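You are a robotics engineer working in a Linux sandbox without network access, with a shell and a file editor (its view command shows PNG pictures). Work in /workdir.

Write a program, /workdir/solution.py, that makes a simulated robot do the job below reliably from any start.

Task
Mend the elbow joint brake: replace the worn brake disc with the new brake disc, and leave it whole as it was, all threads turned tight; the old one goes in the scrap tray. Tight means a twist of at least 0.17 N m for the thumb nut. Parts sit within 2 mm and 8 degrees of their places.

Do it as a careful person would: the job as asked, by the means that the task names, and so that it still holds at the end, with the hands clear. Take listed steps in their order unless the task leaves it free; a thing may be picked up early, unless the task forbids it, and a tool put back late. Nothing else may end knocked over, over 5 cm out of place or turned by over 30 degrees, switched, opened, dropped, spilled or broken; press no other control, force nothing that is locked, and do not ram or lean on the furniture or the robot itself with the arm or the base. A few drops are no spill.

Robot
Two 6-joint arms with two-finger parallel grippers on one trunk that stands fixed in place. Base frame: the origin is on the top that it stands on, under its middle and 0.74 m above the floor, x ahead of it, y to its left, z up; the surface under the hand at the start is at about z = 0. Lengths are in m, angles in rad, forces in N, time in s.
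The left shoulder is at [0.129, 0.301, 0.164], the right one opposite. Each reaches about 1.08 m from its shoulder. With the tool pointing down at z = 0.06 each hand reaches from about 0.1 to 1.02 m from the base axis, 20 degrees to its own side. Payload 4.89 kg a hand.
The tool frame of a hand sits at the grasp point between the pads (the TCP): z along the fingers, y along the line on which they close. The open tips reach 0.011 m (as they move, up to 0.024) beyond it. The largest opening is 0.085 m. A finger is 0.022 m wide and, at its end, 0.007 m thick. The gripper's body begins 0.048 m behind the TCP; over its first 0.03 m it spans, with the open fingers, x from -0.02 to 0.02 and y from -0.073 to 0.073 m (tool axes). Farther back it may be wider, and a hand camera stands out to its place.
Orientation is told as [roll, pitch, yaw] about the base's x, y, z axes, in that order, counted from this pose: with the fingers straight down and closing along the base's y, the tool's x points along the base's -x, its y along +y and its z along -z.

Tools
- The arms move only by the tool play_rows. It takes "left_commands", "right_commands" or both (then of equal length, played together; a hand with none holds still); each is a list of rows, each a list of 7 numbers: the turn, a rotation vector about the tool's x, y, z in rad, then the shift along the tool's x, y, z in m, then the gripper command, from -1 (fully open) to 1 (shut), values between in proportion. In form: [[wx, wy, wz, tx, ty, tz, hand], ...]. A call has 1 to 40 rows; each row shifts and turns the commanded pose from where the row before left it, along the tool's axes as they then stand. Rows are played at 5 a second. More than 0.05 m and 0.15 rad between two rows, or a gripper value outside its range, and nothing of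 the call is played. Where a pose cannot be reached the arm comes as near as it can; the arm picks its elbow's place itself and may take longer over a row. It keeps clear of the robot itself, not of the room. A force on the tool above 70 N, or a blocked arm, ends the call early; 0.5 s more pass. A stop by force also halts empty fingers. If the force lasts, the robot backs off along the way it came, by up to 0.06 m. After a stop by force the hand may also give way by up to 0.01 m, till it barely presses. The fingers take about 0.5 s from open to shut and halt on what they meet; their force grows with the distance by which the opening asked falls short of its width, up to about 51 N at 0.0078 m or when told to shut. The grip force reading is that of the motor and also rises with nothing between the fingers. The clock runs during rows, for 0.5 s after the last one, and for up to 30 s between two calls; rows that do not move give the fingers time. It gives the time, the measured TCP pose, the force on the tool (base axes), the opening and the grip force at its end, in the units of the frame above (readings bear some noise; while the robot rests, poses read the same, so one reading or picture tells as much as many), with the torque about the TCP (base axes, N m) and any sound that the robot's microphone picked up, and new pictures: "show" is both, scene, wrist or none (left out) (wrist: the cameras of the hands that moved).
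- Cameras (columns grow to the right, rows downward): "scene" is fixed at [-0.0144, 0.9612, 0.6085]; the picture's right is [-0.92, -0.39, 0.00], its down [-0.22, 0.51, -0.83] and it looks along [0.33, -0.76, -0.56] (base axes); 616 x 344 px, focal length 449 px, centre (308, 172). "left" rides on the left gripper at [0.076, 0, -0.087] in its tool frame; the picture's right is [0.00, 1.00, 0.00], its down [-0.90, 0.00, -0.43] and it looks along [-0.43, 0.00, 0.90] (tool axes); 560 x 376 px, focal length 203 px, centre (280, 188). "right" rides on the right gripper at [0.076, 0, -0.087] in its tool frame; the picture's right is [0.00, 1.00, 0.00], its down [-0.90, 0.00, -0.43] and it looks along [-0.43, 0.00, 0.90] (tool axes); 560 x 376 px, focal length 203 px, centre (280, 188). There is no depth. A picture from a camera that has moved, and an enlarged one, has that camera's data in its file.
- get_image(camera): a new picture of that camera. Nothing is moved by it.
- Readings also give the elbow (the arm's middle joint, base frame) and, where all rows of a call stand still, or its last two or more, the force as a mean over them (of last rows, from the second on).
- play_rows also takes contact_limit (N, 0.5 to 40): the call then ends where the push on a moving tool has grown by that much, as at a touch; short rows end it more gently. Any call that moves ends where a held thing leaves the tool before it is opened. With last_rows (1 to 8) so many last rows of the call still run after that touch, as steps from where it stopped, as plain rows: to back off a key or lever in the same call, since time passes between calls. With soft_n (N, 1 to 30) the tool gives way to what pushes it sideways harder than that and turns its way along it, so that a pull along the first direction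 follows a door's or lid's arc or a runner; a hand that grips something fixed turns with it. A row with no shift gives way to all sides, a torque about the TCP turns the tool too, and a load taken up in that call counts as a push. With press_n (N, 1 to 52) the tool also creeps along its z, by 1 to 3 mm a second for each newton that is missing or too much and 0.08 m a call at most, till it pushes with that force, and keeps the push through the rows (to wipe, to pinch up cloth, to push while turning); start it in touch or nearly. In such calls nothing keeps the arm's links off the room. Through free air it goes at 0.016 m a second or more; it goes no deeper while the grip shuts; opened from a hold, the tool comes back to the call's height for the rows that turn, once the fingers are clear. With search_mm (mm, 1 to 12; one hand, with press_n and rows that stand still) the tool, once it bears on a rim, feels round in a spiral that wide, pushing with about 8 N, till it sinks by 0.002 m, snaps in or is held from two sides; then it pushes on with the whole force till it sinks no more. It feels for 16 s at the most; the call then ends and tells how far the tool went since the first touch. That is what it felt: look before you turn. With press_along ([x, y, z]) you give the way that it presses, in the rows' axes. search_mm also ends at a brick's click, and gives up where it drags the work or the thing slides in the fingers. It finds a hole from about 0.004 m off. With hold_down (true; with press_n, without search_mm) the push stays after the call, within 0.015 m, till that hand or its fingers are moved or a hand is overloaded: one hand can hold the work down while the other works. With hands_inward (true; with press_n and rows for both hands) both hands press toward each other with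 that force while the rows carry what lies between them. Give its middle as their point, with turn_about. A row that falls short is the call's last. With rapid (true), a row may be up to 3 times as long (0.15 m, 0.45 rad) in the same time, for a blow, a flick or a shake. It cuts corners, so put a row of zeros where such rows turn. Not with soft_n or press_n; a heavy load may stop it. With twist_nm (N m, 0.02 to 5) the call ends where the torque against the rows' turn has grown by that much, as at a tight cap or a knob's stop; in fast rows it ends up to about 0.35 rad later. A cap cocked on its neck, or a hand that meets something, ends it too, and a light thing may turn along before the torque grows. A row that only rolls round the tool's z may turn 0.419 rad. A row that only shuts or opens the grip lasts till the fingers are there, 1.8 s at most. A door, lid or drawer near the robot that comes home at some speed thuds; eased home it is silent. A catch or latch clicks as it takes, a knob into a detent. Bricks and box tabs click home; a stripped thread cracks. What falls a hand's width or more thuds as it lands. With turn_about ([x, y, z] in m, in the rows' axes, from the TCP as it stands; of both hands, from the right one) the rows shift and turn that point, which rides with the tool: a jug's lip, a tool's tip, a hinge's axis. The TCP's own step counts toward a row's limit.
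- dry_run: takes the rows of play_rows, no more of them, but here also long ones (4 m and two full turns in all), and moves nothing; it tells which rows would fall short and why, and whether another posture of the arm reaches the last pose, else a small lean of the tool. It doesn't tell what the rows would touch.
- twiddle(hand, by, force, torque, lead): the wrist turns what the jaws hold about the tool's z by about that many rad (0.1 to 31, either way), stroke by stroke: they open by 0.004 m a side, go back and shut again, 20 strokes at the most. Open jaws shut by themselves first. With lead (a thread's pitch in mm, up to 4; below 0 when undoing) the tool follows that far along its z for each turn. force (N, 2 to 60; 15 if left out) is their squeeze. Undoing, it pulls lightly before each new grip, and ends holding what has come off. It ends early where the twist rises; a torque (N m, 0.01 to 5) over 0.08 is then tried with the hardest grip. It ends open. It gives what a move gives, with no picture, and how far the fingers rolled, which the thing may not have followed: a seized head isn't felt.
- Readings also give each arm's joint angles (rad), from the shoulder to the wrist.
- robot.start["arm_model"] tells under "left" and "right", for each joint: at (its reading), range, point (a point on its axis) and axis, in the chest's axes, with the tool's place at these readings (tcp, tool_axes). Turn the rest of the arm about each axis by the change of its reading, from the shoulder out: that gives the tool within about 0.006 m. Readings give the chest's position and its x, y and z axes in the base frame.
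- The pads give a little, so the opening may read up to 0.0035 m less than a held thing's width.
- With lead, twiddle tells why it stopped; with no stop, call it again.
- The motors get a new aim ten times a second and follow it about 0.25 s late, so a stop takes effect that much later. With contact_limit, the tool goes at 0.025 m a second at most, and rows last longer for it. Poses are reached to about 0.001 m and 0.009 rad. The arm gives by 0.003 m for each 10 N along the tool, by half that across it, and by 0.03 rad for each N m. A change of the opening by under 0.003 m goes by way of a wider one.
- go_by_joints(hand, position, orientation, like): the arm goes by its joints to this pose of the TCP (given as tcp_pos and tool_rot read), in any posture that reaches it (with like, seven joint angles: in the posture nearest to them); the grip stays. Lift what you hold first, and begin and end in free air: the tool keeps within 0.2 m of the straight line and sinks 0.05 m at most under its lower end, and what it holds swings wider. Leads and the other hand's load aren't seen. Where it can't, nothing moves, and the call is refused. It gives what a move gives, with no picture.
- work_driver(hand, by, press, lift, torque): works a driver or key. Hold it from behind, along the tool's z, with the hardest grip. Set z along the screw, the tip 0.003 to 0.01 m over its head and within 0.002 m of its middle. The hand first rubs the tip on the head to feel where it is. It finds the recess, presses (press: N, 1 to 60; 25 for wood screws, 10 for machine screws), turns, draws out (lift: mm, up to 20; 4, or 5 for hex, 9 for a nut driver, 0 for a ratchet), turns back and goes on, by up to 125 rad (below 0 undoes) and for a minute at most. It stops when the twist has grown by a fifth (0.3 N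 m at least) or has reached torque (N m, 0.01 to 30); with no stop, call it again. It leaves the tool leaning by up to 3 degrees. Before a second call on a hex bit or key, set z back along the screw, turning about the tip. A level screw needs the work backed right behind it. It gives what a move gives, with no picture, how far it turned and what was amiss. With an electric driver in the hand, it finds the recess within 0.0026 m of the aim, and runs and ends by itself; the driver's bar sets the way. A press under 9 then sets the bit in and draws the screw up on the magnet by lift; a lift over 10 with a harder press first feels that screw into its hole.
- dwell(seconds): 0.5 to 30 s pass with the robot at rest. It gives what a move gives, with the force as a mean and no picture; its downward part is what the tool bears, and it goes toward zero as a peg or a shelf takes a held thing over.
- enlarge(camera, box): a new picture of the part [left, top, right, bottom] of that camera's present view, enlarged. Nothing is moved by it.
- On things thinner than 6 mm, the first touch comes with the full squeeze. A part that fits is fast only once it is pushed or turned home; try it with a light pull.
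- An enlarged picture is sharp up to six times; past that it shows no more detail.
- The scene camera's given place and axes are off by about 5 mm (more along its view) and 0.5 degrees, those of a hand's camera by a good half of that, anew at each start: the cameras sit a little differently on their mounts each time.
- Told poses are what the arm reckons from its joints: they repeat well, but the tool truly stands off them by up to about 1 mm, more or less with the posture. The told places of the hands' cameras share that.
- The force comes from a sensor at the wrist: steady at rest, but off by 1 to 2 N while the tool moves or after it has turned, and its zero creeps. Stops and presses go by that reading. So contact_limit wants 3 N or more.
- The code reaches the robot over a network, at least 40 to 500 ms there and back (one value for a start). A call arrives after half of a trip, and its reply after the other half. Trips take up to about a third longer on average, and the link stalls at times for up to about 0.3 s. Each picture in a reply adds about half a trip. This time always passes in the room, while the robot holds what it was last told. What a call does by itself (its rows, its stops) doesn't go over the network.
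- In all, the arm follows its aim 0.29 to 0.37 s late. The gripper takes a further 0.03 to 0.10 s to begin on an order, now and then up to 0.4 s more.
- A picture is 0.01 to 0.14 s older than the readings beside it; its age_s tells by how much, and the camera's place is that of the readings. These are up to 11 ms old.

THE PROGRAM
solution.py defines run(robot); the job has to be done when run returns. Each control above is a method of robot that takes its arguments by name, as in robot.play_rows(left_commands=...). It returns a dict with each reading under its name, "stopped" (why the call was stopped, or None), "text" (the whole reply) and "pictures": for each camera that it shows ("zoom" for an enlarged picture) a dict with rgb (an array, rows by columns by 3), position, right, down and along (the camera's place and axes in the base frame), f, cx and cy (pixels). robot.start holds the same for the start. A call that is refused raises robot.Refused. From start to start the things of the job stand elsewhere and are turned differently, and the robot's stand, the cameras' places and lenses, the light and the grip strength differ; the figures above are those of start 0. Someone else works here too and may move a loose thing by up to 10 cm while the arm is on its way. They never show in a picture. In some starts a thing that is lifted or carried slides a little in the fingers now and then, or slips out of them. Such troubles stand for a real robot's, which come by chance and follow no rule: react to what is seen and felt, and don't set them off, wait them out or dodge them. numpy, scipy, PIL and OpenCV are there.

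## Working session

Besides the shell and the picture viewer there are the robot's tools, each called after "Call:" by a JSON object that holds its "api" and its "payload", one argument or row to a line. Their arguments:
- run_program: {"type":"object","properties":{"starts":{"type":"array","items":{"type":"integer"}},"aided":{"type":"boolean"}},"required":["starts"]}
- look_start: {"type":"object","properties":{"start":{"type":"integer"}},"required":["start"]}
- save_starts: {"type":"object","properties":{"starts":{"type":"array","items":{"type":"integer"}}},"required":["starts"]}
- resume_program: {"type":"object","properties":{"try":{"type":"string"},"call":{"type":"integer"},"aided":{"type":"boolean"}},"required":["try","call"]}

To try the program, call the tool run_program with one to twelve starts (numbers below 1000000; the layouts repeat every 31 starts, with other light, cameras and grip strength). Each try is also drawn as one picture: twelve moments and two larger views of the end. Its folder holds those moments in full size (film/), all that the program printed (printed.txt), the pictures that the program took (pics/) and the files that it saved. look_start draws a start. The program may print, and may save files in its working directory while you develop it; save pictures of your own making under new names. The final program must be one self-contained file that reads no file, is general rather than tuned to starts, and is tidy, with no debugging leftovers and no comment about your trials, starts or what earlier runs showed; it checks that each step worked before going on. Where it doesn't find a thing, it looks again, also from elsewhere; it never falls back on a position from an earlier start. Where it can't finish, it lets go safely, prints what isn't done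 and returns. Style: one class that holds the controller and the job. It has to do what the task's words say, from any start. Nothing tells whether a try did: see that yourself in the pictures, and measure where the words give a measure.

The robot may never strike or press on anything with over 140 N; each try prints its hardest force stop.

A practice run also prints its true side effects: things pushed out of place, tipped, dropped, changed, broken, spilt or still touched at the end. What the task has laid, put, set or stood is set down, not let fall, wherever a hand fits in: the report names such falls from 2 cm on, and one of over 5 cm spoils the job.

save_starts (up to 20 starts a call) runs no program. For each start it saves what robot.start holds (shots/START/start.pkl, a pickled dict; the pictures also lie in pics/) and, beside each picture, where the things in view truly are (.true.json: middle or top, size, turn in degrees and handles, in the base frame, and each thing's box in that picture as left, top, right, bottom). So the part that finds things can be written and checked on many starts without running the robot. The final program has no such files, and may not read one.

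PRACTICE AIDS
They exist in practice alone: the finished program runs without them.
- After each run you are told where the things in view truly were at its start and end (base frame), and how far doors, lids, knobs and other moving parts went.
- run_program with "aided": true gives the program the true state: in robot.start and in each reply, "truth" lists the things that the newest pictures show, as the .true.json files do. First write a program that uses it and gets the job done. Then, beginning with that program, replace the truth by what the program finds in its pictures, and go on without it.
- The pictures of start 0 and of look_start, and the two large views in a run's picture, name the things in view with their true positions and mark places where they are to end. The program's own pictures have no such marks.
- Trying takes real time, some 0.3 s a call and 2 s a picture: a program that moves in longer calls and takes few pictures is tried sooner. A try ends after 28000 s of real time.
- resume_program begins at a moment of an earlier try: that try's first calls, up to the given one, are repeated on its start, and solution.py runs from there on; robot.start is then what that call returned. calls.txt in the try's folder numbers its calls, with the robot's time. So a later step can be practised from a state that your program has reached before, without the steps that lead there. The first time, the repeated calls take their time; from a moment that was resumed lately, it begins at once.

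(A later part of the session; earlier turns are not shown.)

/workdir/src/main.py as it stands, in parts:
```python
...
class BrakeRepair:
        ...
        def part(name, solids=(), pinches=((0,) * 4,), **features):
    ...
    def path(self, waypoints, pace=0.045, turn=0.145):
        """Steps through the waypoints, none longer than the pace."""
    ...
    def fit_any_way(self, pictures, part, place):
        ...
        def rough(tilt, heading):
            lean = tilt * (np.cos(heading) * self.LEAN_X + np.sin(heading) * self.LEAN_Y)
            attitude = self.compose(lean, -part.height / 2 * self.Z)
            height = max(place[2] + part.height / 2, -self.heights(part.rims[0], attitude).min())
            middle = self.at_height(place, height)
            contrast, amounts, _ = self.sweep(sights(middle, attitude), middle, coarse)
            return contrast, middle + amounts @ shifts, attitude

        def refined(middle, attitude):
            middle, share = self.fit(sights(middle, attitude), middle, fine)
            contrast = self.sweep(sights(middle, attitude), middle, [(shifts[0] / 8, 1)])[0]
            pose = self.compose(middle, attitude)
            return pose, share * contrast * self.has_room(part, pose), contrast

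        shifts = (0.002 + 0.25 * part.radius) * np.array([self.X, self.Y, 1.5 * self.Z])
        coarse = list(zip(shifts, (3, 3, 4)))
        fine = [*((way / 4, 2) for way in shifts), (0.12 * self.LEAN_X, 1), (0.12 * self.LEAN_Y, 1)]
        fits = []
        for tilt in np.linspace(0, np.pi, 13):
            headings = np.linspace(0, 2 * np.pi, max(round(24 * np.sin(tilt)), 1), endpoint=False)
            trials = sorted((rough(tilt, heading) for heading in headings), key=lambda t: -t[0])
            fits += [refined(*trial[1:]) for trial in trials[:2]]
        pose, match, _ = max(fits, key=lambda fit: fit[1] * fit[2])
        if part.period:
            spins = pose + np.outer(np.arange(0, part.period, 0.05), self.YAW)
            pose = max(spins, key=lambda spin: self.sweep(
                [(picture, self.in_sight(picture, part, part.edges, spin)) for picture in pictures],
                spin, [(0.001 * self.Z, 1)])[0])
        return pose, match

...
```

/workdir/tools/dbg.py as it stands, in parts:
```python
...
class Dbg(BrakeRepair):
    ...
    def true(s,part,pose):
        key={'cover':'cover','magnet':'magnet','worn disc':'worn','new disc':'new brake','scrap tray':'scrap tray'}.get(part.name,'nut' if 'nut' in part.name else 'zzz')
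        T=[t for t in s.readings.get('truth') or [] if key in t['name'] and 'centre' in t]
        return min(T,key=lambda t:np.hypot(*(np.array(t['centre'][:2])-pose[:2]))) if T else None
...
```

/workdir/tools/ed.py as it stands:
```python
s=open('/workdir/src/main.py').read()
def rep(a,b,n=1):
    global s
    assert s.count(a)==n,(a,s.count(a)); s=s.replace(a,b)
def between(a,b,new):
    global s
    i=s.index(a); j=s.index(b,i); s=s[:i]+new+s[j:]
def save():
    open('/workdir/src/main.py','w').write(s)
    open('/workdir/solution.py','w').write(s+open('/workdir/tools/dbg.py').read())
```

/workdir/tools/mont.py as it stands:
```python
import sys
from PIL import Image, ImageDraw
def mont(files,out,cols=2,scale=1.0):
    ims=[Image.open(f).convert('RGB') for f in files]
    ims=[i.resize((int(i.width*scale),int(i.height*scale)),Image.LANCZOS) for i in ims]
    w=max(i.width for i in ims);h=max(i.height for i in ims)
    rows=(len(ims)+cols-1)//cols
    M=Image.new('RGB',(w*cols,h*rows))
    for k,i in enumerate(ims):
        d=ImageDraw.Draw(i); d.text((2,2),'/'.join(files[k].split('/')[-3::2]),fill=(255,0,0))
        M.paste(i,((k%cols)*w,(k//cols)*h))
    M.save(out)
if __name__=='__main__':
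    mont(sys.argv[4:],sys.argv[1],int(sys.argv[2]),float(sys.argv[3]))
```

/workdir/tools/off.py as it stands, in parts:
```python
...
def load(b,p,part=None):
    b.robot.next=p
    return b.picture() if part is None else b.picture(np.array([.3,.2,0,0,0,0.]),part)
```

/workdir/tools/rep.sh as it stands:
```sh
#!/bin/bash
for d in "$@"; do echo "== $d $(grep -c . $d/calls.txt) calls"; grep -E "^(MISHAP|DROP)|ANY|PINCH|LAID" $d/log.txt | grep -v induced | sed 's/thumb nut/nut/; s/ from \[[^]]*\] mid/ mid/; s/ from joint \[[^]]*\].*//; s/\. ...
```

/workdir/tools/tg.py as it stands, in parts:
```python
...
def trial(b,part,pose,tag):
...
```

Call:
{"api": "run_program", "payload": {
  "starts": [2,4,5,6,7,9,11,12,14,15,16,18],
  "aided": true
}}

```text
start 2: the program ran to its end; ended at 1118 s after 749 calls; force stops 0; side effects: br worn was dropped, not set down; picture: runs/025_start2/film.png
truly, at the start (base frame, m): new brake disc middle [0.156, 0.148, 0.008], turned 178.0 degrees; joint cover middle [0.273, 0.275, 0.083], turned -90.0 degrees; scrap top [0.286, 0.521, 0.004], turned -98.0 degrees; legend plate middle [0.308, -0.01, 0.018], turned -90.0 degrees; scrap tray middle [0.286, 0.521, 0.011], turned -98.0 degrees; cable gland middle [0.306, -0.102, 0.01], turned -75.0 degrees; red contact block middle [0.213, -0.02, 0.022], turned -90.0 degrees; green contact block middle [0.213, -0.065, 0.022], turned -90.0 degrees; leaflet middle [0.526, 0.467, 0.133], turned -84.0 degrees; leaflet middle [0.572, -0.265, 0.133], turned -90.0 degrees; red contact block middle [0.213, -0.11, 0.022], turned -90.0 degrees
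truly, at the end (base frame, m): new brake disc middle [0.156, 0.148, 0.008], turned 178.0 degrees; brake magnet middle [0.376, 0.137, 0.012], turned 12.0 degrees; thumb nut middle [0.253, 0.155, 0.008], turned -95.0 degrees; thumb nut middle [0.252, 0.017, 0.008], turned 153.0 degrees; joint cover middle [0.45, 0.195, 0.039], turned -28.0 degrees; worn brake disc middle [0.267, 0.543, 0.012], turned -35.0 degrees; scrap top [0.28, 0.523, 0.004], turned -98.0 degrees; legend plate middle [0.308, -0.01, 0.018], turned -90.0 degrees; cable gland middle [0.306, -0.102, 0.01], turned -75.0 degrees; leaflet middle [0.572, -0.265, 0.133], turned -90.0 degrees; green contact block middle [0.213, -0.065, 0.022], turned -90.0 degrees; red contact block middle [0.213, -0.11, 0.022], turned -90.0 degrees; red contact block middle [0.213, -0.02, 0.022], turned -90.0 degrees
remove: (induced) the first thumb nut slipped
remove: (induced) the magnet slipped
scrap: the right arm fell short of its pose: out of reach
scrap: the worn disc is not where it was expected
scrap: the right arm fell short of its pose: out of reach
scrap: (induced) the worn disc slipped
scrap: the right arm fell short of its pose: out of reach
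scrap: the right arm fell short of its pose: out of reach
scrap: the worn disc slipped out of the fingers
scrap: the worn disc is not to be seen
Stopped: the worn disc is not to be seen. Not done: put the worn disc in the scrap tray; find the shaft; fit the new disc; fit the magnet; screw on the first thumb nut; screw on the second thumb nut; fit the cover

start 4: the program ran to its end; ended at 974 s after 573 calls; force stops 0; side effects: none; picture: runs/025_start4/film.png
truly, at the start (base frame, m): new brake disc middle [0.132, 0.106, 0.008], turned 127.0 degrees; joint cover middle [0.323, 0.225, 0.083], turned -90.0 degrees; scrap top [0.333, 0.458, 0.004], turned -72.0 degrees; leaflet middle [0.587, 0.431, 0.133], turned -82.0 degrees; scrap tray middle [0.333, 0.458, 0.011], turned -72.0 degrees; legend plate middle [0.358, -0.06, 0.018], turned -90.0 degrees; red contact block middle [0.263, -0.07, 0.022], turned -90.0 degrees; green contact block middle [0.263, -0.115, 0.022], turned -90.0 degrees; cable gland middle [0.356, -0.152, 0.01], turned -75.0 degrees; red contact block middle [0.263, -0.16, 0.022], turned -90.0 degrees
truly, at the end (base frame, m): joint cover middle [0.323, 0.225, 0.083], turned -45.0 degrees; worn brake disc middle [0.334, 0.455, 0.012], turned -116.0 degrees; scrap top [0.332, 0.458, 0.004], turned -72.0 degrees; legend plate middle [0.358, -0.06, 0.018], turned -90.0 degrees; cable gland middle [0.356, -0.152, 0.01], turned -75.0 degrees; red contact block middle [0.263, -0.07, 0.022], turned -90.0 degrees; green contact block middle [0.263, -0.115, 0.022], turned -90.0 degrees; red contact block middle [0.263, -0.16, 0.022], turned -90.0 degrees; leaflet middle [0.622, -0.315, 0.133], turned -90.0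 degrees
fasten: the second thumb nut is not where it was expected
mount: (induced) the cover slipped

start 5: the program ran to its end; ended at 1368 s after 920 calls; force stops 0; side effects: none; picture: runs/025_start5/film.png
truly, at the start (base frame, m): new brake disc middle [0.105, 0.146, 0.008], turned 75.0 degrees; joint cover middle [0.273, 0.175, 0.083], turned -90.0 degrees; scrap top [0.231, 0.427, 0.004], turned -106.0 degrees; leaflet middle [0.538, 0.364, 0.133], turned -83.0 degrees; scrap tray middle [0.231, 0.427, 0.011], turned -106.0 degrees; legend plate middle [0.308, -0.11, 0.018], turned -90.0 degrees; red contact block middle [0.213, -0.12, 0.022], turned -90.0 degrees; cable gland middle [0.306, -0.202, 0.01], turned -75.0 degrees; green contact block middle [0.213, -0.165, 0.022], turned -90.0 degrees
truly, at the end (base frame, m): joint cover middle [0.273, 0.175, 0.083], turned -94.0 degrees; worn brake disc middle [0.235, 0.426, 0.012], turned -51.0 degrees; scrap top [0.231, 0.427, 0.004], turned -106.0 degrees; legend plate middle [0.308, -0.11, 0.018], turned -90.0 degrees; cable gland middle [0.306, -0.202, 0.01], turned -75.0 degrees; red contact block middle [0.213, -0.12, 0.022], turned -90.0 degrees; green contact block middle [0.213, -0.165, 0.022], turned -90.0 degrees; leaflet middle [0.572, -0.365, 0.133], turned -90.0 degrees
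remove: the first thumb nut slipped out of the fingers
scrap: (induced) the worn disc slipped
mount: the new disc is not where it was expected
mount: (induced) the magnet slipped
mount: (induced) the magnet slipped
mount: (induced) the magnet slipped

start 6: the program ran to its end; ended at 3473 s after 1522 calls; force stops 0; side effects: none; picture: runs/025_start6/film.png
truly, at the start (base frame, m): new brake disc middle [0.364, 0.134, 0.008], turned -130.0 degrees; joint cover middle [0.273, 0.275, 0.083], turned -90.0 degrees; scrap top [0.263, 0.436, 0.004], turned 71.0 degrees; legend plate middle [0.308, -0.01, 0.018], turned -90.0 degrees; leaflet middle [0.533, 0.391, 0.133], turned -94.0 degrees; cable gland middle [0.306, -0.102, 0.01], turned -75.0 degrees; scrap tray middle [0.263, 0.436, 0.011], turned 71.0 degrees; leaflet middle [0.572, -0.265, 0.133], turned -90.0 degrees
truly, at the end (base frame, m): new brake disc middle [0.364, 0.134, 0.008], turned -130.0 degrees; brake magnet middle [0.273, 0.275, 0.07], turned -90.0 degrees; thumb nut middle [0.273, 0.311, 0.09], turned -90.0 degrees; thumb nut middle [0.273, 0.239, 0.09], turned -90.0 degrees; joint cover middle [0.08, 0.144, 0.052], turned -87.0 degrees; worn brake disc middle [0.273, 0.275, 0.058], turned -90.0 degrees; scrap top [0.263, 0.436, 0.004], turned 71.0 degrees; legend plate middle [0.308, -0.01, 0.018], turned -90.0 degrees; cable gland middle [0.306, -0.102, 0.01], turned -75.0 degrees; leaflet middle [0.572, -0.265, 0.133], turned -90.0 degrees; green contact block middle [0.213, -0.065, 0.022], turned -90.0 degrees; red contact block middle [0.213, -0.11, 0.022], turned -90.0 degrees; red contact block middle [0.213, -0.02, 0.022], turned -90.0 degrees
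remove: (induced) the cover slipped
remove: the fingers did not close on the cover
remove: the fingers did not close on the cover
remove: the fingers did not close on the cover
remove: the fingers did not close on the cover
remove: the fingers did not close on the cover
remove: the fingers did not close on the cover
remove: the fingers met something on the way to the cover
Stopped: the fingers met something on the way to the cover. Not done: take off the cover; find the brake; take off the first thumb nut; take off the second thumb nut; take off the magnet; put the worn disc in the scrap tray; find the shaft; fit the new disc; fit the magnet; screw on the first thumb nut; screw on the second thumb nut; fit the cover

start 7: the program ran to its end; ended at 2388 s after 1233 calls; force stops 0; side effects: none; picture: runs/025_start7/film.png
truly, at the start (base frame, m): new brake disc middle [0.148, 0.073, 0.008], turned 142.0 degrees; joint cover middle [0.323, 0.225, 0.083], turned -90.0 degrees; scrap top [0.274, 0.433, 0.004], turned -129.0 degrees; legend plate middle [0.358, -0.06, 0.018], turned -90.0 degrees; scrap tray middle [0.274, 0.433, 0.011], turned -129.0 degrees; red contact block middle [0.263, -0.07, 0.022], turned -90.0 degrees; green contact block middle [0.263, -0.115, 0.022], turned -90.0 degrees; leaflet middle [0.591, 0.357, 0.133], turned -95.0 degrees; cable gland middle [0.356, -0.152, 0.01], turned -75.0 degrees; red contact block middle [0.263, -0.16, 0.022], turned -90.0 degrees
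truly, at the end (base frame, m): new brake disc middle [0.158, 0.073, 0.008], turned 97.0 degrees; brake magnet middle [0.323, 0.225, 0.07], turned -90.0 degrees; thumb nut middle [0.323, 0.223, 0.076], turned 68.0 degrees; thumb nut middle [0.323, 0.189, 0.09], turned -90.0 degrees; joint cover middle [0.163, 0.205, 0.039], turned -22.0 degrees; worn brake disc middle [0.323, 0.225, 0.058], turned -90.0 degrees; scrap top [0.274, 0.433, 0.004], turned -129.0 degrees; legend plate middle [0.358, -0.06, 0.018], turned -90.0 degrees; cable gland middle [0.356, -0.152, 0.01], turned -75.0 degrees; red contact block middle [0.263, -0.07, 0.022], turned -90.0 degrees; green contact block middle [0.263, -0.115, 0.022], turned -90.0 degrees; red contact block middle [0.263, -0.16, 0.022], turned -90.0 degrees; leaflet middle [0.622, -0.315, 0.133], turned -90.0 degrees
remove: (induced) the first thumb nut slipped
remove: the fingers did not close on the first thumb nut
remove: the fingers did not close on the first thumb nut
remove: the fingers did not close on the first thumb nut
remove: the fingers did not close on the first thumb nut
remove: the fingers did not close on the first thumb nut
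remove: the fingers did not close on the first thumb nut
remove: the fingers met something on the way to the first thumb nut
Stopped: the fingers met something on the way to the first thumb nut. Not done: take off the first thumb nut; take off the second thumb nut; take off the magnet; put the worn disc in the scrap tray; find the shaft; fit the new disc; fit the magnet; screw on the first thumb nut; screw on the second thumb nut; fit the cover

start 9: the program ran to its end; ended at 2421 s after 1419 calls; force stops 0; side effects: sb block0 tipped; sb block1 tipped; sb block2 tipped; sb block0 was pushed out of place; sb block2 was pushed out of place; sb block1 was pushed out of place; picture: runs/025_start9/film.png
truly, at the start (base frame, m): joint cover middle [0.273, 0.275, 0.083], turned -90.0 degrees; scrap top [0.263, 0.467, 0.004], turned -108.0 degrees; legend plate middle [0.308, -0.01, 0.018], turned -90.0 degrees; leaflet middle [0.504, 0.361, 0.133], turned -106.0 degrees; red contact block middle [0.213, -0.02, 0.022], turned -90.0 degrees; cable gland middle [0.306, -0.102, 0.01], turned -75.0 degrees; green contact block middle [0.213, -0.065, 0.022], turned -90.0 degrees; scrap tray middle [0.263, 0.467, 0.011], turned -108.0 degrees; red contact block middle [0.213, -0.11, 0.022], turned -90.0 degrees
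truly, at the end (base frame, m): joint cover middle [0.273, 0.275, 0.083], turned 1.0 degrees; worn brake disc middle [0.264, 0.465, 0.012], turned -114.0 degrees; scrap top [0.263, 0.467, 0.004], turned -108.0 degrees; legend plate middle [0.308, -0.01, 0.018], turned -90.0 degrees; cable gland middle [0.306, -0.102, 0.01], turned -75.0 degrees; leaflet middle [0.572, -0.265, 0.133], turned -90.0 degrees; red contact block middle [0.247, -0.051, 0.006], turned -113.0 degrees; green contact block middle [0.211, -0.089, 0.006], turned -88.0 degrees; red contact block middle [0.212, -0.133, 0.006], turned -89.0 degrees
remove: (induced) the cover slipped
remove: the fingers did not close on the cover
remove: the fingers did not close on the cover
mount: (induced) the magnet slipped
mount: the magnet is not where it was expected
mount: the magnet slipped out of the fingers
fasten: (induced) the first thumb nut slipped
fasten: (induced) the second thumb nut slipped

start 11: the program ran to its end; ended at 2019 s after 986 calls; force stops 0; side effects: none; picture: runs/025_start11/film.png
truly, at the start (base frame, m): new brake disc middle [0.207, 0.232, 0.008], turned -98.0 degrees; joint cover middle [0.323, 0.225, 0.083], turned -90.0 degrees; scrap top [0.286, 0.399, 0.004], turned -63.0 degrees; leaflet middle [0.597, 0.381, 0.133], turned -100.0 degrees; legend plate middle [0.358, -0.06, 0.018], turned -90.0 degrees; cable gland middle [0.356, -0.152, 0.01], turned -75.0 degrees; scrap tray middle [0.286, 0.399, 0.011], turned -63.0 degrees; red contact block middle [0.263, -0.07, 0.022], turned -90.0 degrees; green contact block middle [0.263, -0.115, 0.022], turned -90.0 degrees
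truly, at the end (base frame, m): new brake disc middle [0.207, 0.231, 0.008], turned -115.0 degrees; brake magnet middle [0.323, 0.225, 0.07], turned -90.0 degrees; thumb nut middle [0.324, 0.224, 0.079], turned -41.0 degrees; thumb nut middle [0.323, 0.189, 0.09], turned -90.0 degrees; joint cover middle [0.183, 0.126, 0.039], turned -27.0 degrees; worn brake disc middle [0.323, 0.225, 0.058], turned -90.0 degrees; scrap top [0.286, 0.399, 0.004], turned -63.0 degrees; legend plate middle [0.358, -0.06, 0.018], turned -90.0 degrees; cable gland middle [0.356, -0.152, 0.01], turned -75.0 degrees; red contact block middle [0.263, -0.07, 0.022], turned -90.0 degrees; green contact block middle [0.263, -0.115, 0.022], turned -90.0 degrees; red contact block middle [0.263, -0.16, 0.022], turned -90.0 degrees; leaflet middle [0.622, -0.315, 0.133], turned -90.0 degrees
remove: (induced) the first thumb nut slipped
remove: the fingers did not close on the first thumb nut
remove: no hand can get at the first thumb nut
remove: the fingers did not close on the first thumb nut
remove: the fingers did not close on the first thumb nut
remove: the fingers met something on the way to the first thumb nut
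remove: the fingers met something on the way to the first thumb nut
remove: the fingers did not close on the first thumb nut
Stopped: the fingers did not close on the first thumb nut. Not done: take off the first thumb nut; take off the second thumb nut; take off the magnet; put the worn disc in the scrap tray; find the shaft; fit the new disc; fit the magnet; screw on the first thumb nut; screw on the second thumb nut; fit the cover

start 12: the program ran to its end; ended at 1139 s after 682 calls; force stops 0; side effects: none; picture: runs/025_start12/film.png
truly, at the start (base frame, m): new brake disc middle [0.169, 0.058, 0.008], turned 151.0 degrees; joint cover middle [0.323, 0.225, 0.083], turned -90.0 degrees; leaflet middle [0.596, 0.37, 0.133], turned -101.0 degrees; legend plate middle [0.358, -0.06, 0.018], turned -90.0 degrees; red contact block middle [0.263, -0.07, 0.022], turned -90.0 degrees; cable gland middle [0.356, -0.152, 0.01], turned -75.0 degrees; green contact block middle [0.263, -0.115, 0.022], turned -90.0 degrees; red contact block middle [0.263, -0.16, 0.022], turned -90.0 degrees; scrap tray middle [0.232, 0.421, 0.011], turned -127.0 degrees
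truly, at the end (base frame, m): joint cover middle [0.323, 0.225, 0.083], turned -90.0 degrees; worn brake disc middle [0.234, 0.42, 0.012], turned -22.0 degrees; scrap top [0.232, 0.421, 0.004], turned -127.0 degrees; legend plate middle [0.358, -0.06, 0.018], turned -90.0 degrees; cable gland middle [0.356, -0.152, 0.01], turned -75.0 degrees; red contact block middle [0.263, -0.07, 0.022], turned -90.0 degrees; green contact block middle [0.263, -0.115, 0.022], turned -90.0 degrees; red contact block middle [0.263, -0.16, 0.022], turned -90.0 degrees; leaflet middle [0.622, -0.315, 0.133], turned -90.0 degrees
scrap: (induced) the worn disc slipped
mount: (induced) the magnet slipped

start 14: the program ran to its end; ended at 1180 s after 771 calls; force stops 0; side effects: none; picture: runs/025_start14/film.png
truly, at the start (base frame, m): new brake disc middle [0.203, 0.298, 0.008], turned 36.0 degrees; joint cover middle [0.323, 0.225, 0.083], turned -90.0 degrees; scrap top [0.314, 0.482, 0.004], turned -106.0 degrees; leaflet middle [0.559, 0.393, 0.133], turned -83.0 degrees; legend plate middle [0.358, -0.06, 0.018], turned -90.0 degrees; cable gland middle [0.356, -0.152, 0.01], turned -75.0 degrees; scrap tray middle [0.314, 0.482, 0.011], turned -106.0 degrees; red contact block middle [0.263, -0.07, 0.022], turned -90.0 degrees; green contact block middle [0.263, -0.115, 0.022], turned -90.0 degrees; red contact block middle [0.263, -0.16, 0.022], turned -90.0 degrees; leaflet middle [0.622, -0.315, 0.133], turned -90.0 degrees
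truly, at the end (base frame, m): joint cover middle [0.323, 0.225, 0.083], turned -90.0 degrees; worn brake disc middle [0.311, 0.476, 0.012], turned 156.0 degrees; scrap top [0.314, 0.481, 0.004], turned -106.0 degrees; legend plate middle [0.358, -0.06, 0.018], turned -90.0 degrees; cable gland middle [0.356, -0.152, 0.01], turned -75.0 degrees; red contact block middle [0.263, -0.07, 0.022], turned -90.0 degrees; green contact block middle [0.263, -0.115, 0.022], turned -90.0 degrees; red contact block middle [0.263, -0.16, 0.022], turned -90.0 degrees; leaflet middle [0.622, -0.315, 0.133], turned -90.0 degrees
remove: (induced) the first thumb nut slipped
remove: (induced) the second thumb nut slipped
scrap: (induced) the worn disc slipped
mount: (induced) the new disc slipped

start 15: the program ran to its end; ended at 982 s after 628 calls; force stops 0; side effects: none; picture: runs/025_start15/film.png
truly, at the start (base frame, m): new brake disc middle [0.231, 0.053, 0.008], turned 165.0 degrees; joint cover middle [0.323, 0.225, 0.083], turned -90.0 degrees; scrap top [0.345, 0.401, 0.004], turned -79.0 degrees; leaflet middle [0.593, 0.344, 0.133], turned -79.0 degrees; scrap tray middle [0.345, 0.401, 0.011], turned -79.0 degrees; legend plate middle [0.358, -0.06, 0.018], turned -90.0 degrees; red contact block middle [0.263, -0.07, 0.022], turned -90.0 degrees; green contact block middle [0.263, -0.115, 0.022], turned -90.0 degrees; cable gland middle [0.356, -0.152, 0.01], turned -75.0 degrees; red contact block middle [0.263, -0.16, 0.022], turned -90.0 degrees
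truly, at the end (base frame, m): new brake disc middle [0.323, 0.225, 0.058], turned -90.0 degrees; joint cover middle [0.323, 0.225, 0.083], turned -27.0 degrees; worn brake disc middle [0.346, 0.398, 0.012], turned -118.0 degrees; scrap top [0.345, 0.401, 0.004], turned -79.0 degrees; legend plate middle [0.358, -0.06, 0.018], turned -90.0 degrees; cable gland middle [0.356, -0.152, 0.01], turned -75.0 degrees; red contact block middle [0.263, -0.07, 0.022], turned -90.0 degrees; green contact block middle [0.263, -0.115, 0.022], turned -90.0 degrees; red contact block middle [0.263, -0.16, 0.022], turned -90.0 degrees; leaflet middle [0.622, -0.315, 0.133], turned -90.0 degrees
remove: (induced) the cover slipped
remove: (induced) the first thumb nut slipped
mount: (induced) the new disc slipped
mount: (induced) the new disc slipped

start 16: the program ran to its end; ended at 1421 s after 792 calls; force stops 0; side effects: none; picture: runs/025_start16/film.png
truly, at the start (base frame, m): new brake disc middle [0.306, 0.085, 0.008], turned -109.0 degrees; joint cover middle [0.273, 0.275, 0.083], turned -90.0 degrees; scrap top [0.216, 0.448, 0.004], turned -66.0 degrees; legend plate middle [0.308, -0.01, 0.018], turned -90.0 degrees; cable gland middle [0.306, -0.102, 0.01], turned -75.0 degrees; red contact block middle [0.213, -0.02, 0.022], turned -90.0 degrees; green contact block middle [0.213, -0.065, 0.022], turned -90.0 degrees; leaflet middle [0.486, 0.422, 0.133], turned -89.0 degrees; red contact block middle [0.213, -0.11, 0.022], turned -90.0 degrees; leaflet middle [0.572, -0.265, 0.133], turned -90.0 degrees
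truly, at the end (base frame, m): joint cover middle [0.273, 0.275, 0.083], turned -90.0 degrees; worn brake disc middle [0.219, 0.446, 0.012], turned -19.0 degrees; scrap top [0.216, 0.448, 0.004], turned -66.0 degrees; legend plate middle [0.308, -0.01, 0.018], turned -90.0 degrees; cable gland middle [0.306, -0.102, 0.01], turned -75.0 degrees; leaflet middle [0.572, -0.265, 0.133], turned -90.0 degrees; green contact block middle [0.213, -0.065, 0.022], turned -90.0 degrees; red contact block middle [0.213, -0.11, 0.022], turned -90.0 degrees; red contact block middle [0.213, -0.02, 0.022], turned -90.0 degrees
remove: (induced) the second thumb nut slipped
remove: the second thumb nut slipped out of the fingers
remove: the second thumb nut slipped out of the fingers
remove: (induced) the magnet slipped

start 18: the program ran to its end; ended at 2057 s after 1063 calls; force stops 0; side effects: br nut0 on the floor; picture: runs/025_start18/film.png
truly, at the start (base frame, m): new brake disc middle [0.216, 0.105, 0.008], turned 57.0 degrees; joint cover middle [0.323, 0.225, 0.083], turned -90.0 degrees; scrap top [0.336, 0.448, 0.004], turned -87.0 degrees; scrap tray middle [0.336, 0.448, 0.011], turned -87.0 degrees; leaflet middle [0.558, 0.36, 0.133], turned -75.0 degrees; legend plate middle [0.358, -0.06, 0.018], turned -90.0 degrees; cable gland middle [0.356, -0.152, 0.01], turned -75.0 degrees; red contact block middle [0.263, -0.07, 0.022], turned -90.0 degrees; green contact block middle [0.263, -0.115, 0.022], turned -90.0 degrees
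truly, at the end (base frame, m): new brake disc middle [0.215, 0.102, 0.008], turned 56.0 degrees; brake magnet middle [0.323, 0.224, 0.07], turned -90.0 degrees; thumb nut middle [0.303, 0.105, 0.008], turned -94.0 degrees; joint cover middle [0.202, 0.226, 0.039], turned -32.0 degrees; worn brake disc middle [0.323, 0.225, 0.058], turned -90.0 degrees; scrap top [0.253, 0.322, 0.01], turned -120.0 degrees; legend plate middle [0.358, -0.06, 0.018], turned -90.0 degrees; cable gland middle [0.356, -0.152, 0.01], turned -75.0 degrees; red contact block middle [0.263, -0.07, 0.022], turned -90.0 degrees; green contact block middle [0.263, -0.115, 0.022], turned -90.0 degrees; red contact block middle [0.263, -0.16, 0.022], turned -90.0 degrees; leaflet middle [0.622, -0.315, 0.133], turned -90.0 degrees
remove: (induced) the cover slipped
remove: (induced) the second thumb nut slipped
remove: the second thumb nut slipped out of the fingers
remove: the fingers did not close on the second thumb nut
remove: the fingers did not close on the second thumb nut
remove: the second thumb nut is not to be seen
remove: the fingers did not close on the second thumb nut
remove: the fingers did not close on the second thumb nut
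remove: the fingers did not close on the second thumb nut
Stopped: the fingers did not close on the second thumb nut. Not done: take off the second thumb nut; take off the magnet; put the worn disc in the scrap tray; find the shaft; fit the new disc; fit the magnet; screw on the first thumb nut; screw on the second thumb nut; fit the cover
```

```bash
cd /workdir; N=12 W=135 tools/rep.sh runs/025_start6; N=8 W=135 tools/rep.sh runs/025_start7 runs/025_start11;  N=24 W=135 tools/rep.sh runs/025_start18
```

```text
== runs/025_start6 1522 calls
DROP cover
   ANY 62 cover mid [272.6, 265.5, 32.8] tilt 8 share 0.00 T [0.062, 0.256, 0.039] t180
   ANY 74 cover mid [78.5, 248.4, 58.1] tilt 75 share 0.05 T [0.062, 0.256, 0.039] t180
   ANY 87 cover mid [276.9, 269.3, 45.1] tilt 14 share 0.00 T [0.062, 0.256, 0.039] t180
   ANY 100 cover mid [407.1, 210.1, 68.7] tilt 114 share 0.02 T [0.062, 0.256, 0.039] t180
   ANY 131 cover mid [261.8, 242.2, 58.8] tilt 7 share 0.00 T [0.062, 0.256, 0.039] t180
   ANY 143 cover mid [74.4, 266.9, 57.7] tilt 79 share 0.05 T [0.062, 0.256, 0.039] t180
   ANY 155 cover mid [448, 311, 64.9] tilt 103 share 0.02 T [0.062, 0.256, 0.039] t180
   ANY 177 cover mid [266, 242.4, 35.8] tilt 10 share 0.00 T [0.062, 0.256, 0.039] t180
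   ANY 189 cover mid [408.1, 206.1, 76.9] tilt 114 share 0.02 T [0.062, 0.256, 0.039] t180
   ANY 205 cover mid [273, 271.6, 43.9] tilt 6 share 0.00 T [0.062, 0.256, 0.039] t180
   ANY 217 cover mid [302.1, 261, 57.7] tilt 9 share 0.00 T [0.062, 0.256, 0.039] t180
== runs/025_start7 1233 calls
DROP first nut
   ANY 142 first nut mid [341.4, 206.6, 18.9] tilt 4 share 0.00 T [0.323, 0.223, 0.076] t90
   ANY 154 first nut mid [338.6, 204.1, 22.2] tilt 6 share 0.00 T [0.323, 0.189, 0.09] t0
   ANY 181 first nut mid [163.1, 69.5, 18.3] tilt 12 share 0.03 T [0.323, 0.189, 0.09] t0
   ANY 193 first nut mid [157.1, 87.8, 10.3] tilt 147 share 0.03 T [0.323, 0.189, 0.09] t0
   ANY 205 first nut mid [152.4, 53.6, 9.7] tilt 76 share 0.04 T [0.323, 0.189, 0.09] t0
   ANY 226 first nut mid [323.3, 189.8, 89.7] tilt 1 share 0.00 T [0.323, 0.189, 0.09] t0
   ANY 238 first nut mid [338.6, 203.9, 9.7] tilt 2 share 0.00 T [0.323, 0.189, 0.09] t0
== runs/025_start11 986 calls
DROP first nut
   ANY 141 first nut mid [224.5, 245.9, 13] tilt 101 share 0.06 T [0.324, 0.224, 0.079] t133
   ANY 153 first nut mid [227.4, 222.9, 11.1] tilt 92 share 0.05 T [0.324, 0.224, 0.079] t133
   ANY 165 first nut mid [205.9, 211.6, 9.9] tilt 82 share 0.04 T [0.324, 0.224, 0.079] t133
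   ANY 192 first nut mid [226.6, 236.3, 6.6] tilt 10 share 0.02 T [0.324, 0.224, 0.079] t133
   ANY 204 first nut mid [196.1, 219.6, 4.9] tilt 11 share 0.00 T [0.324, 0.224, 0.079] t133
   ANY 225 first nut mid [323.8, 189.1, 89.3] tilt 1 share 0.00 T [0.323, 0.189, 0.09] t0
   PINCH first nut w=0.0/22.8 hand tilt 13 room
== runs/025_start18 1063 calls
DROP cover
   ANY 61 cover mid [203.2, 227.3, 38.7] tilt 0 share 0.19 T [0.203, 0.228, 0.039] t0
DROP second nut
   ANY 231 second nut mid [318.9, 381.9, 10.6] tilt 90 share 0.22 T [0.319, 0.383, 0.011] t90
   PINCH second nut w=25.6/22.8 hand tilt 0 room
MISHAP call 248 the second nut slipped out of the fingers
   ANY 273 second nut mid [210, 88.2, 14.1] tilt 154 share 0.02 T [0.303, 0.105, 0.008] t0
   ANY 285 second nut mid [220.9, 85.4, 13.4] tilt 5 share 0.02 T [0.303, 0.105, 0.008] t0
   ANY 297 second nut mid [196.4, 100.6, 14] tilt 13 share 0.04 T [0.303, 0.105, 0.008] t0
   ANY 324 second nut mid [229.8, 99.1, 19.4] tilt 9 share 0.02 T [0.303, 0.105, 0.008] t0
   ANY 336 second nut mid [199.2, 111, -1.9] tilt 2 share 0.00 T [0.303, 0.105, 0.008] t0
   ANY 348 second nut mid [198.6, 93, 9.5] tilt 76 share 0.03 T [0.303, 0.105, 0.008] t0
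   ANY 369 second nut mid [226.8, 86.9, 9.5] tilt 98 share 0.04 T [0.303, 0.105, 0.008] t0
   PINCH second nut w=0.0/22.8 hand tilt 19 room
MISHAP call 383 the fingers did not close on the second nut
   ANY 408 second nut mid [213, 95.2, 5.1] tilt 11 share 0.00 T [0.303, 0.105, 0.008] t0
   ANY 420 second nut mid [205, 102.5, 8] tilt 7 share 0.00 T [0.303, 0.105, 0.008] t0
   ANY 432 second nut mid [202.3, 107.8, 15] tilt 2 share 0.00 T [0.303, 0.105, 0.008] t0
   ANY 459 second nut mid [204.4, 108.6, -1.5] tilt 5 share 0.00 T [0.303, 0.105, 0.008] t0
   ANY 471 second nut mid [232.8, 109.3, 18.9] tilt 26 share 0.04 T [0.303, 0.105, 0.008] t0
   ANY 483 second nut mid [234.7, 104.8, 18.3] tilt 37 share 0.03 T [0.303, 0.105, 0.008] t0
   ANY 504 second nut mid [236.5, 97.8, 9.1] tilt 94 share 0.05 T [0.303, 0.105, 0.008] t0
   ANY 516 second nut mid [216.9, 94.8, 4.1] tilt 12 share 0.00 T [0.303, 0.105, 0.008] t0
   ANY 528 second nut mid [214.4, 129.4, 8.3] tilt 163 share 0.02 T [0.303, 0.105, 0.008] t0
```

```bash
cd /workdir && awk '/^STEP scrap/{f=1} f' runs/025_start2/log.txt | grep -v unreachable | grep -B2 -E "^MISHAP" | cut -c1-270 | head -30
```

```text
 310 t490 r lift/lift n14 conta=30 p=273.8,275.6,139.1 r=-0.000,0.003,1.576 F=0,0,-1 Tz=-0.02 w=28.0
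 312 t493 r set_down/travel n10  p=282.3,501.5,137.7 r=0.180,-0.067,1.213 F=0,0,-1 Tz=0.01 w=28.0 right hand out of reach, approached as far as the arm can: row 10 (row 10: joint 3 at its end (1 is at the shoulder); short by 0.01 m and 0.017 rad)
MISHAP call 312 the right arm fell short of its pose: out of reach
--
 361 t556 r grasp/travel n17 conta=8 p=293.8,376.6,68.5 r=0.000,0.000,1.843 F=0,0,0 Tz=0.01 w=46.4
   FIT 362 inspect worn disc [290.0, 380.8, 0.0] [0.0, 0.0, 52.8] d=[-4.1, 4.1, 0.0] share 0.12 TRUE [0.257, 0.415, 0.008] y-74.0 t0 [0.0, 0.016]
MISHAP call 362 the worn disc is not where it was expected
--
 412 t613 r set_down/travel n4  p=248.5,424.2,138.9 r=-0.004,-0.001,1.325 F=-0,-0,-0 Tz=0.0 w=28.0
 413 t616 r set_down/travel n11  p=278.6,501.4,139.1 r=0.176,-0.069,2.634 F=1,-0,1 Tz=0.07 w=28.0 right hand out of reach, approached as far as the arm can: row 11 (row 11: joint 3 at its end (1 is at the shoulder); short by 0.011 m and 0.14 rad)
MISHAP call 413 the right arm fell short of its pose: out of reach
--
 472 t700 r set_down/travel n4  p=293.8,374.8,139.9 r=0.002,-0.002,-1.499 F=-0,-0,-1 Tz=-0.03 w=40.4
DROP worn disc from joint [21.0, 99.0, 105.0] TRUE [0.287, 0.371, 0.008] y-86.0 t0 [0.0, 0.016]
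MISHAP call 473 (induced) the worn disc slipped
--
 527 t772 r set_down/travel n4  p=287.5,370.7,139.9 r=-0.002,0.001,1.126 F=0,0,-1 Tz=-0.01 w=28.0
 528 t774 r set_down/travel n6  p=283.1,500.5,139.2 r=0.174,-0.072,1.189 F=0,0,-0 Tz=0.02 w=28.0 right hand out of reach, approached as far as the arm can: row 6 (row 6: joint 3 at its end (1 is at the shoulder); short by 0.012 m and 0.017 rad)
MISHAP call 528 the right arm fell short of its pose: out of reach
--
 585 t849 r set_down/travel n4  p=293.7,375.4,139.3 r=-0.001,0.003,1.120 F=0,0,-1 Tz=-0.03 w=28.0
 586 t852 r set_down/travel n12  p=284.0,499.2,138.5 r=0.173,-0.070,2.635 F=2,-0,1 Tz=0.04 w=28.0 right hand out of reach, approached as far as the arm can: row 12 (row 12: joint 3 at its end (1 is at the shoulder); short by 0.012 m and 0.122 rad)
MISHAP call 586 the right arm fell short of its pose: out of reach
--
 744 t1113 r examine/travel n22  p=334.2,307.6,170.0 r=0.003,-0.004,-0.464 F=2,0,1 Tz=-0.03 w=85.2
 747 t1115 r examine/travel n4  p=402.8,309.1,260.7 r=0.002,0.002,0.065 F=3,-0,2 Tz=-0.05 w=85.2
MISHAP call 748 the worn disc is not to be seen
```

```bash
cd /workdir && grep PINCH runs/025_start18/log.txt | head -1; grep -v "share 0.0[0-4]" runs/025_start9/log.txt > /tmp/l9; mkdir -p /tmp/r9; cp /tmp/l9 /tmp/r9/log.txt; cp runs/025_start9/calls.txt /tmp/r9; N=40 W=125 tools/rep.sh /tmp/r9; python tools/mont.py v/m.png 3 0.8 runs/025_start6/fit_0074_any.jpg runs/025_start6/fit_0077_any.jpg runs/025_start6/fit_0080_any.jpg $(ls runs/025_start7/fit_02*_any.jpg | sed -n 4,5p) $(ls runs/025_start11/fit_0225_any.jpg)
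```

```text
   PINCH second thumb nut w=25.6/22.8 hand tilt 0 room [2.0, 31.0]
== /tmp/r9 1419 calls
DROP cover
   ANY 61 cover mid [198.7, 54.8, 37.9] tilt 180 share 0.22 T [0.198, 0.055, 0.039] t180
   PINCH cover w=4.8/4.5 hand tilt 20 room
   LAID cover tilt 92 hand 68 low -0.6 at
   ANY 261 cover mid [111.9, 32.3, 55.4] tilt 96 share 0.05 T [0.107, 0.021, 0.053] t90
   PINCH cover w=0.0/35.5 hand tilt 47 room
MISHAP call 280 the fingers did not close on the cover
   ANY 311 cover mid [128.2, 41.5, 54.3] tilt 86 share 0.07 T [0.119, 0.023, 0.053] t90
   ANY 376 cover mid [122, 27.9, 54.5] tilt 97 share 0.05 T [0.119, 0.023, 0.053] t90
   ANY 463 cover mid [128, 40.5, 53.4] tilt 87 share 0.06 T [0.119, 0.023, 0.053] t90
   PINCH cover w=0.0/35.5 hand tilt 38 room
MISHAP call 493 the fingers did not close on the cover
   ANY 522 cover mid [121.4, 27.5, 53.4] tilt 97 share 0.06 T [0.119, 0.023, 0.053] t90
   ANY 676 cover mid [128.1, 41.6, 54.7] tilt 86 share 0.06 T [0.119, 0.023, 0.053] t90
   PINCH cover w=35.7/35.5 hand tilt 13 room
   LAID cover tilt 23 hand 67 low -5.7 at
   ANY 734 cover mid [185.7, -1.5, 38.6] tilt 0 share 0.21 T [0.186, -0.001, 0.039] t0
DROP magnet
   ANY 1024 magnet mid [397.1, 12.2, 12.2] tilt 1 share 0.28 T [0.397, 0.013, 0.012] t0
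MISHAP call 1036 the magnet is not where it was expected
   ANY 1060 magnet mid [423.3, -50.3, 11.7] tilt 1 share 0.21 T [0.423, -0.05, 0.012] t0
MISHAP call 1083 the magnet slipped out of the fingers
   ANY 1112 magnet mid [407.2, 35.7, 11.7] tilt 1 share 0.29 T [0.407, 0.036, 0.012] t0
DROP first nut
   ANY 1187 first nut mid [253.7, 154.5, 7.1] tilt 1 share 0.27 T [0.254, 0.155, 0.008] t0
DROP second nut
   ANY 1311 second nut mid [195.6, 131.7, 7.7] tilt 1 share 0.27 T [0.196, 0.133, 0.008] t0Traceback (most recent call last):
  File "/workdir/tools/mont.py", line 14, in <module>
    mont(sys.argv[4:],sys.argv[1],int(sys.argv[2]),float(sys.argv[3]))
    ~~~~^^^^^^^^^^^^^^^^^^^^^^^^^^^^^^^^^^^^^^^^^^^^^^^^^^^^^^^^^^^^^^
  File "/workdir/tools/mont.py", line 4, in mont
    ims=[Image.open(f).convert('RGB') for f in files]
         ~~~~~~~~~~^^^
    fp = builtins.open(filename, "rb")
FileNotFoundError: [Errno 2] No such file or directory: 'runs/025_start6/fit_0080_any.jpg'
```

View /workdir/v/m.png

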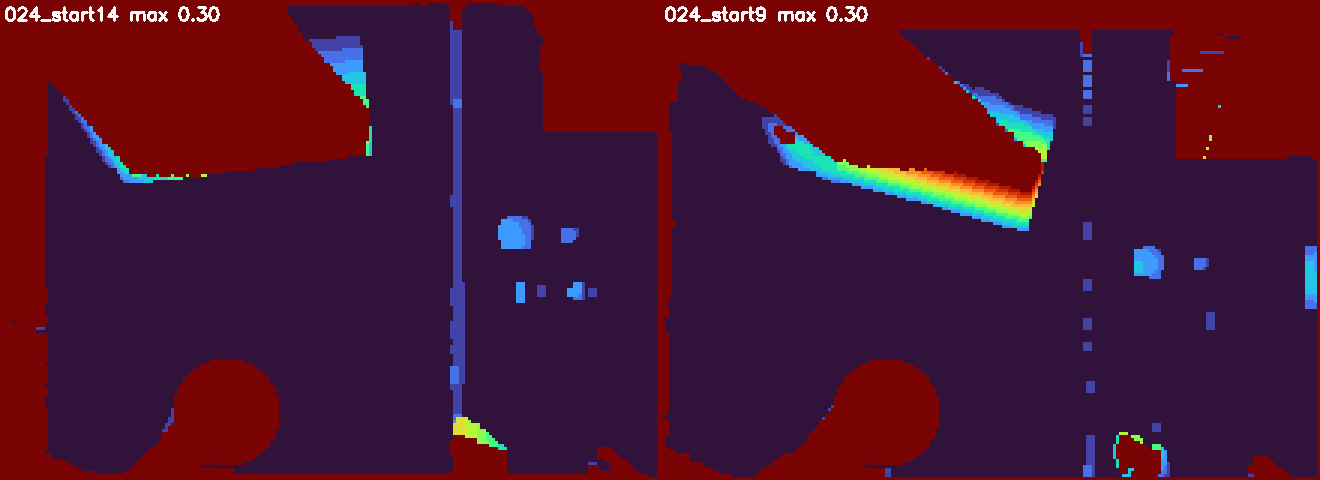

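```bash
cd /workdir && ls runs/025_start6/fit_0{06,07,08,13,14}*_any.jpg runs/025_start9/fit_0{26,31}*_any.jpg | tr '\n' ' '; python tools/mont.py v/m.png 3 0.8 runs/025_start6/fit_007[47]_any.jpg runs/025_start6/fit_0143_any.jpg $(ls runs/025_start9/fit_026*_any.jpg | head -3) $(ls runs/025_start9/fit_031*_any.jpg | head -3); grep -n "PINCH second" -B12 runs/025_start18/log.txt | head -16 | cut -c1-170
```

```text
runs/025_start6/fit_0062_any.jpg runs/025_start6/fit_0065_any.jpg runs/025_start6/fit_0068_any.jpg runs/025_start6/fit_0074_any.jpg runs/025_start6/fit_0077_any.jpg runs/025_start6/fit_0081_any.jpg runs/025_start6/fit_0087_any.jpg runs/025_start6/fit_0131_any.jpg runs/025_start6/fit_0134_any.jpg runs/025_start6/fit_0137_any.jpg runs/025_start6/fit_0143_any.jpg runs/025_start6/fit_0146_any.jpg runs/025_start6/fit_0149_any.jpg runs/025_start9/fit_0261_any.jpg runs/025_start9/fit_0266_any.jpg runs/025_start9/fit_0311_any.jpg runs/025_start9/fit_0314_any.jpg runs/025_start9/fit_0317_any.jpg 177- 221 t399 r find_lying/travel n11  p=337.1,315.6,169.9 r=0.003,-0.002,-0.532 F=2,-6,4 Tz=-0.04 w=85.3
178- 224 t405 r find_lying/travel n22  p=337.6,315.6,170.4 r=0.004,0.002,2.620 F=0,0,0 Tz=0.0 w=85.3
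179- 230 t410 r examine/travel n11  p=321.1,377.8,170.8 r=0.001,-0.003,1.091 F=1,-2,2 Tz=-0.01 w=85.3
180- 233 t414 r examine/travel n11  p=321.2,377.5,170.0 r=0.004,-0.002,-0.482 F=3,-6,4 Tz=-0.04 w=85.3
181- 236 t420 r examine/travel n22  p=321.3,377.4,170.2 r=0.006,0.003,2.670 F=0,0,0 Tz=0.0 w=85.3
182-   ANY 231 second thumb nut from [320.0, 380.0, -4.0] mid [318.9, 381.9, 10.6] tilt 90 share 0.22 11.2s TRUE [0.319, 0.383, 0.011] y102.0 t90 [0.0, 0.023]
183- 239 t434 r grasp/travel n6  p=326.0,383.5,133.6 r=0.006,-0.003,-2.883 F=0,0,1 Tz=0.03 w=85.3
184- 240 t435 r travel/set_fingers n1  p=326.0,383.5,133.7 r=0.006,-0.002,-2.885 F=-0,0,1 Tz=0.02 w=38.4
185- 241 t440 r grasp/travel n17 conta=8 p=326.7,384.0,66.3 r=0.006,-0.002,-2.885 F=-0,-0,-0 Tz=-0.01 w=38.4
186- 242 t441 r go_down/settle n1  p=326.5,383.9,60.9 r=0.005,-0.002,-2.885 F=0,-1,0 Tz=-0.01 w=38.4
187- 243 t443 r grasp/go_down n8 conta=6 p=326.6,384.2,30.8 r=0.006,-0.002,-2.885 F=-0,0,-0 Tz=-0.01 w=38.4
188- 244 t449 r close_on/set_fingers n1  p=326.6,384.4,31.0 r=0.006,-0.002,-2.884 F=-1,0,0 Tz=0.01 w=25.6
189:   PINCH second thumb nut w=25.6/22.8 hand tilt 0 room [2.0, 31.0]
--
231- 362 t674 r find_lying/travel n5  p=361.4,257.8,299.0 r=0.001,0.003,2.194 F=0,-1,0 Tz=0.0 w=85.3
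232- 368 t679 r examine/travel n9  p=237.4,96.7,169.1 r=0.010,-0.001,0.984 F=1,-2,2 Tz=-0.02 w=85.3
```

View /workdir/v/m.png

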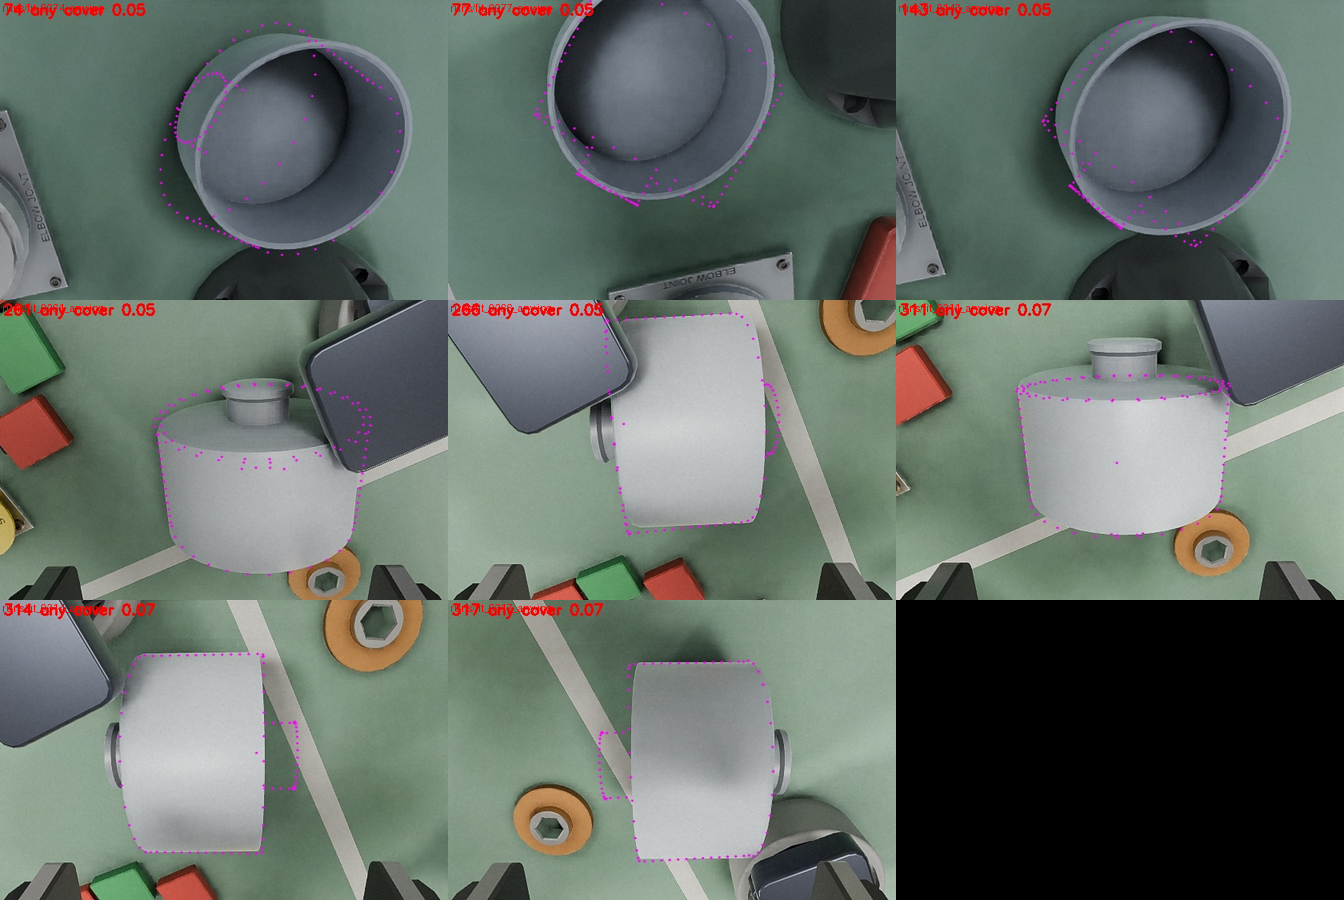

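```bash
cd /workdir && python tools/cases2.py v/c25.pkl '025_*' && python - <<'E'
import pickle
C=[c for c in pickle.load(open('/workdir/v/c25.pkl','rb')) if c['tilt']>=0]
A=[c for c in pickle.load(open('/workdir/v/all.pkl','rb')) if c['tilt']>=0]
T=C+A
pickle.dump(T,open('/workdir/v/true.pkl','wb'))
print(len(C),len(T),[(k,c['run'][4:],c['name'].split()[-1],c['tilt']) for k,c in enumerate(T) if c['tilt']>3 and (k<len(C) or 'cover' in c['name'])])
E
python - <<'E'
import sys; sys.path.insert(0,'/workdir/tools')
from ed import *
rep('''            trials = sorted((rough(tilt, heading) for heading in headings), key=lambda t: -t[0])
            fits += [refined(*trial[1:]) for trial in trials[:2]]''','''            contrasts, *trials = map(np.array, zip(*(rough(tilt, heading) for heading in headings)))
            best = contrasts.argmax()
            other = np.argmax(contrasts * (np.cos(headings - headings[best]) < 0.1))
            fits += [refined(trials[0][k], trials[1][k]) for k in {best, other}]''')
rep("coarse = list(zip(shifts, (3, 3, 4)))","coarse = list(zip(shifts, (5, 5, 4)))")
rep("shifts = (0.002 + 0.25 * part.radius) * np.array([self.X, self.Y, 1.5 * self.Z])","shifts = (0.003 + 0.45 * part.radius) * np.array([self.X, self.Y, 0.85 * self.Z])")
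rep("[(shifts[0] / 8, 1)]","[(shifts[0] / 14, 1)]")
rep("((way / 4, 2) for way in shifts)","((way / 6, 2) for way in shifts)")
save()
E
```

```text
108 false 49
59 151 [(5, 'start14', 'nut', 180), (6, 'start14', 'nut', 90), (15, 'start16', 'nut', 180), (16, 'start16', 'nut', 180), (17, 'start16', 'nut', 90), (20, 'start16', 'magnet', 170), (21, 'start16', 'magnet', 180), (24, 'start18', 'nut', 90), (25, 'start2', 'nut', 90), (33, 'start5', 'nut', 180), (34, 'start5', 'nut', 180), (36, 'start5', 'disc', 4), (42, 'start6', 'cover', 180), (43, 'start6', 'cover', 180), (44, 'start6', 'cover', 90), (45, 'start6', 'cover', 90), (46, 'start6', 'cover', 90), (47, 'start6', 'cover', 90), (48, 'start7', 'nut', 90), (50, 'start9', 'cover', 180), (51, 'start9', 'cover', 90), (52, 'start9', 'cover', 90), (71, 'start15', 'cover', 90), (87, 'start6', 'cover', 180), (88, 'start7', 'cover', 180), (115, 'start19', 'cover', 180), (116, 'start19', 'cover', 90), (132, 'start6', 'cover', 180), (133, 'start6', 'cover', 90), (135, 'start7', 'cover', 180), (136, 'start7', 'cover', 180), (137, 'start7', 'cover', 90)]
```

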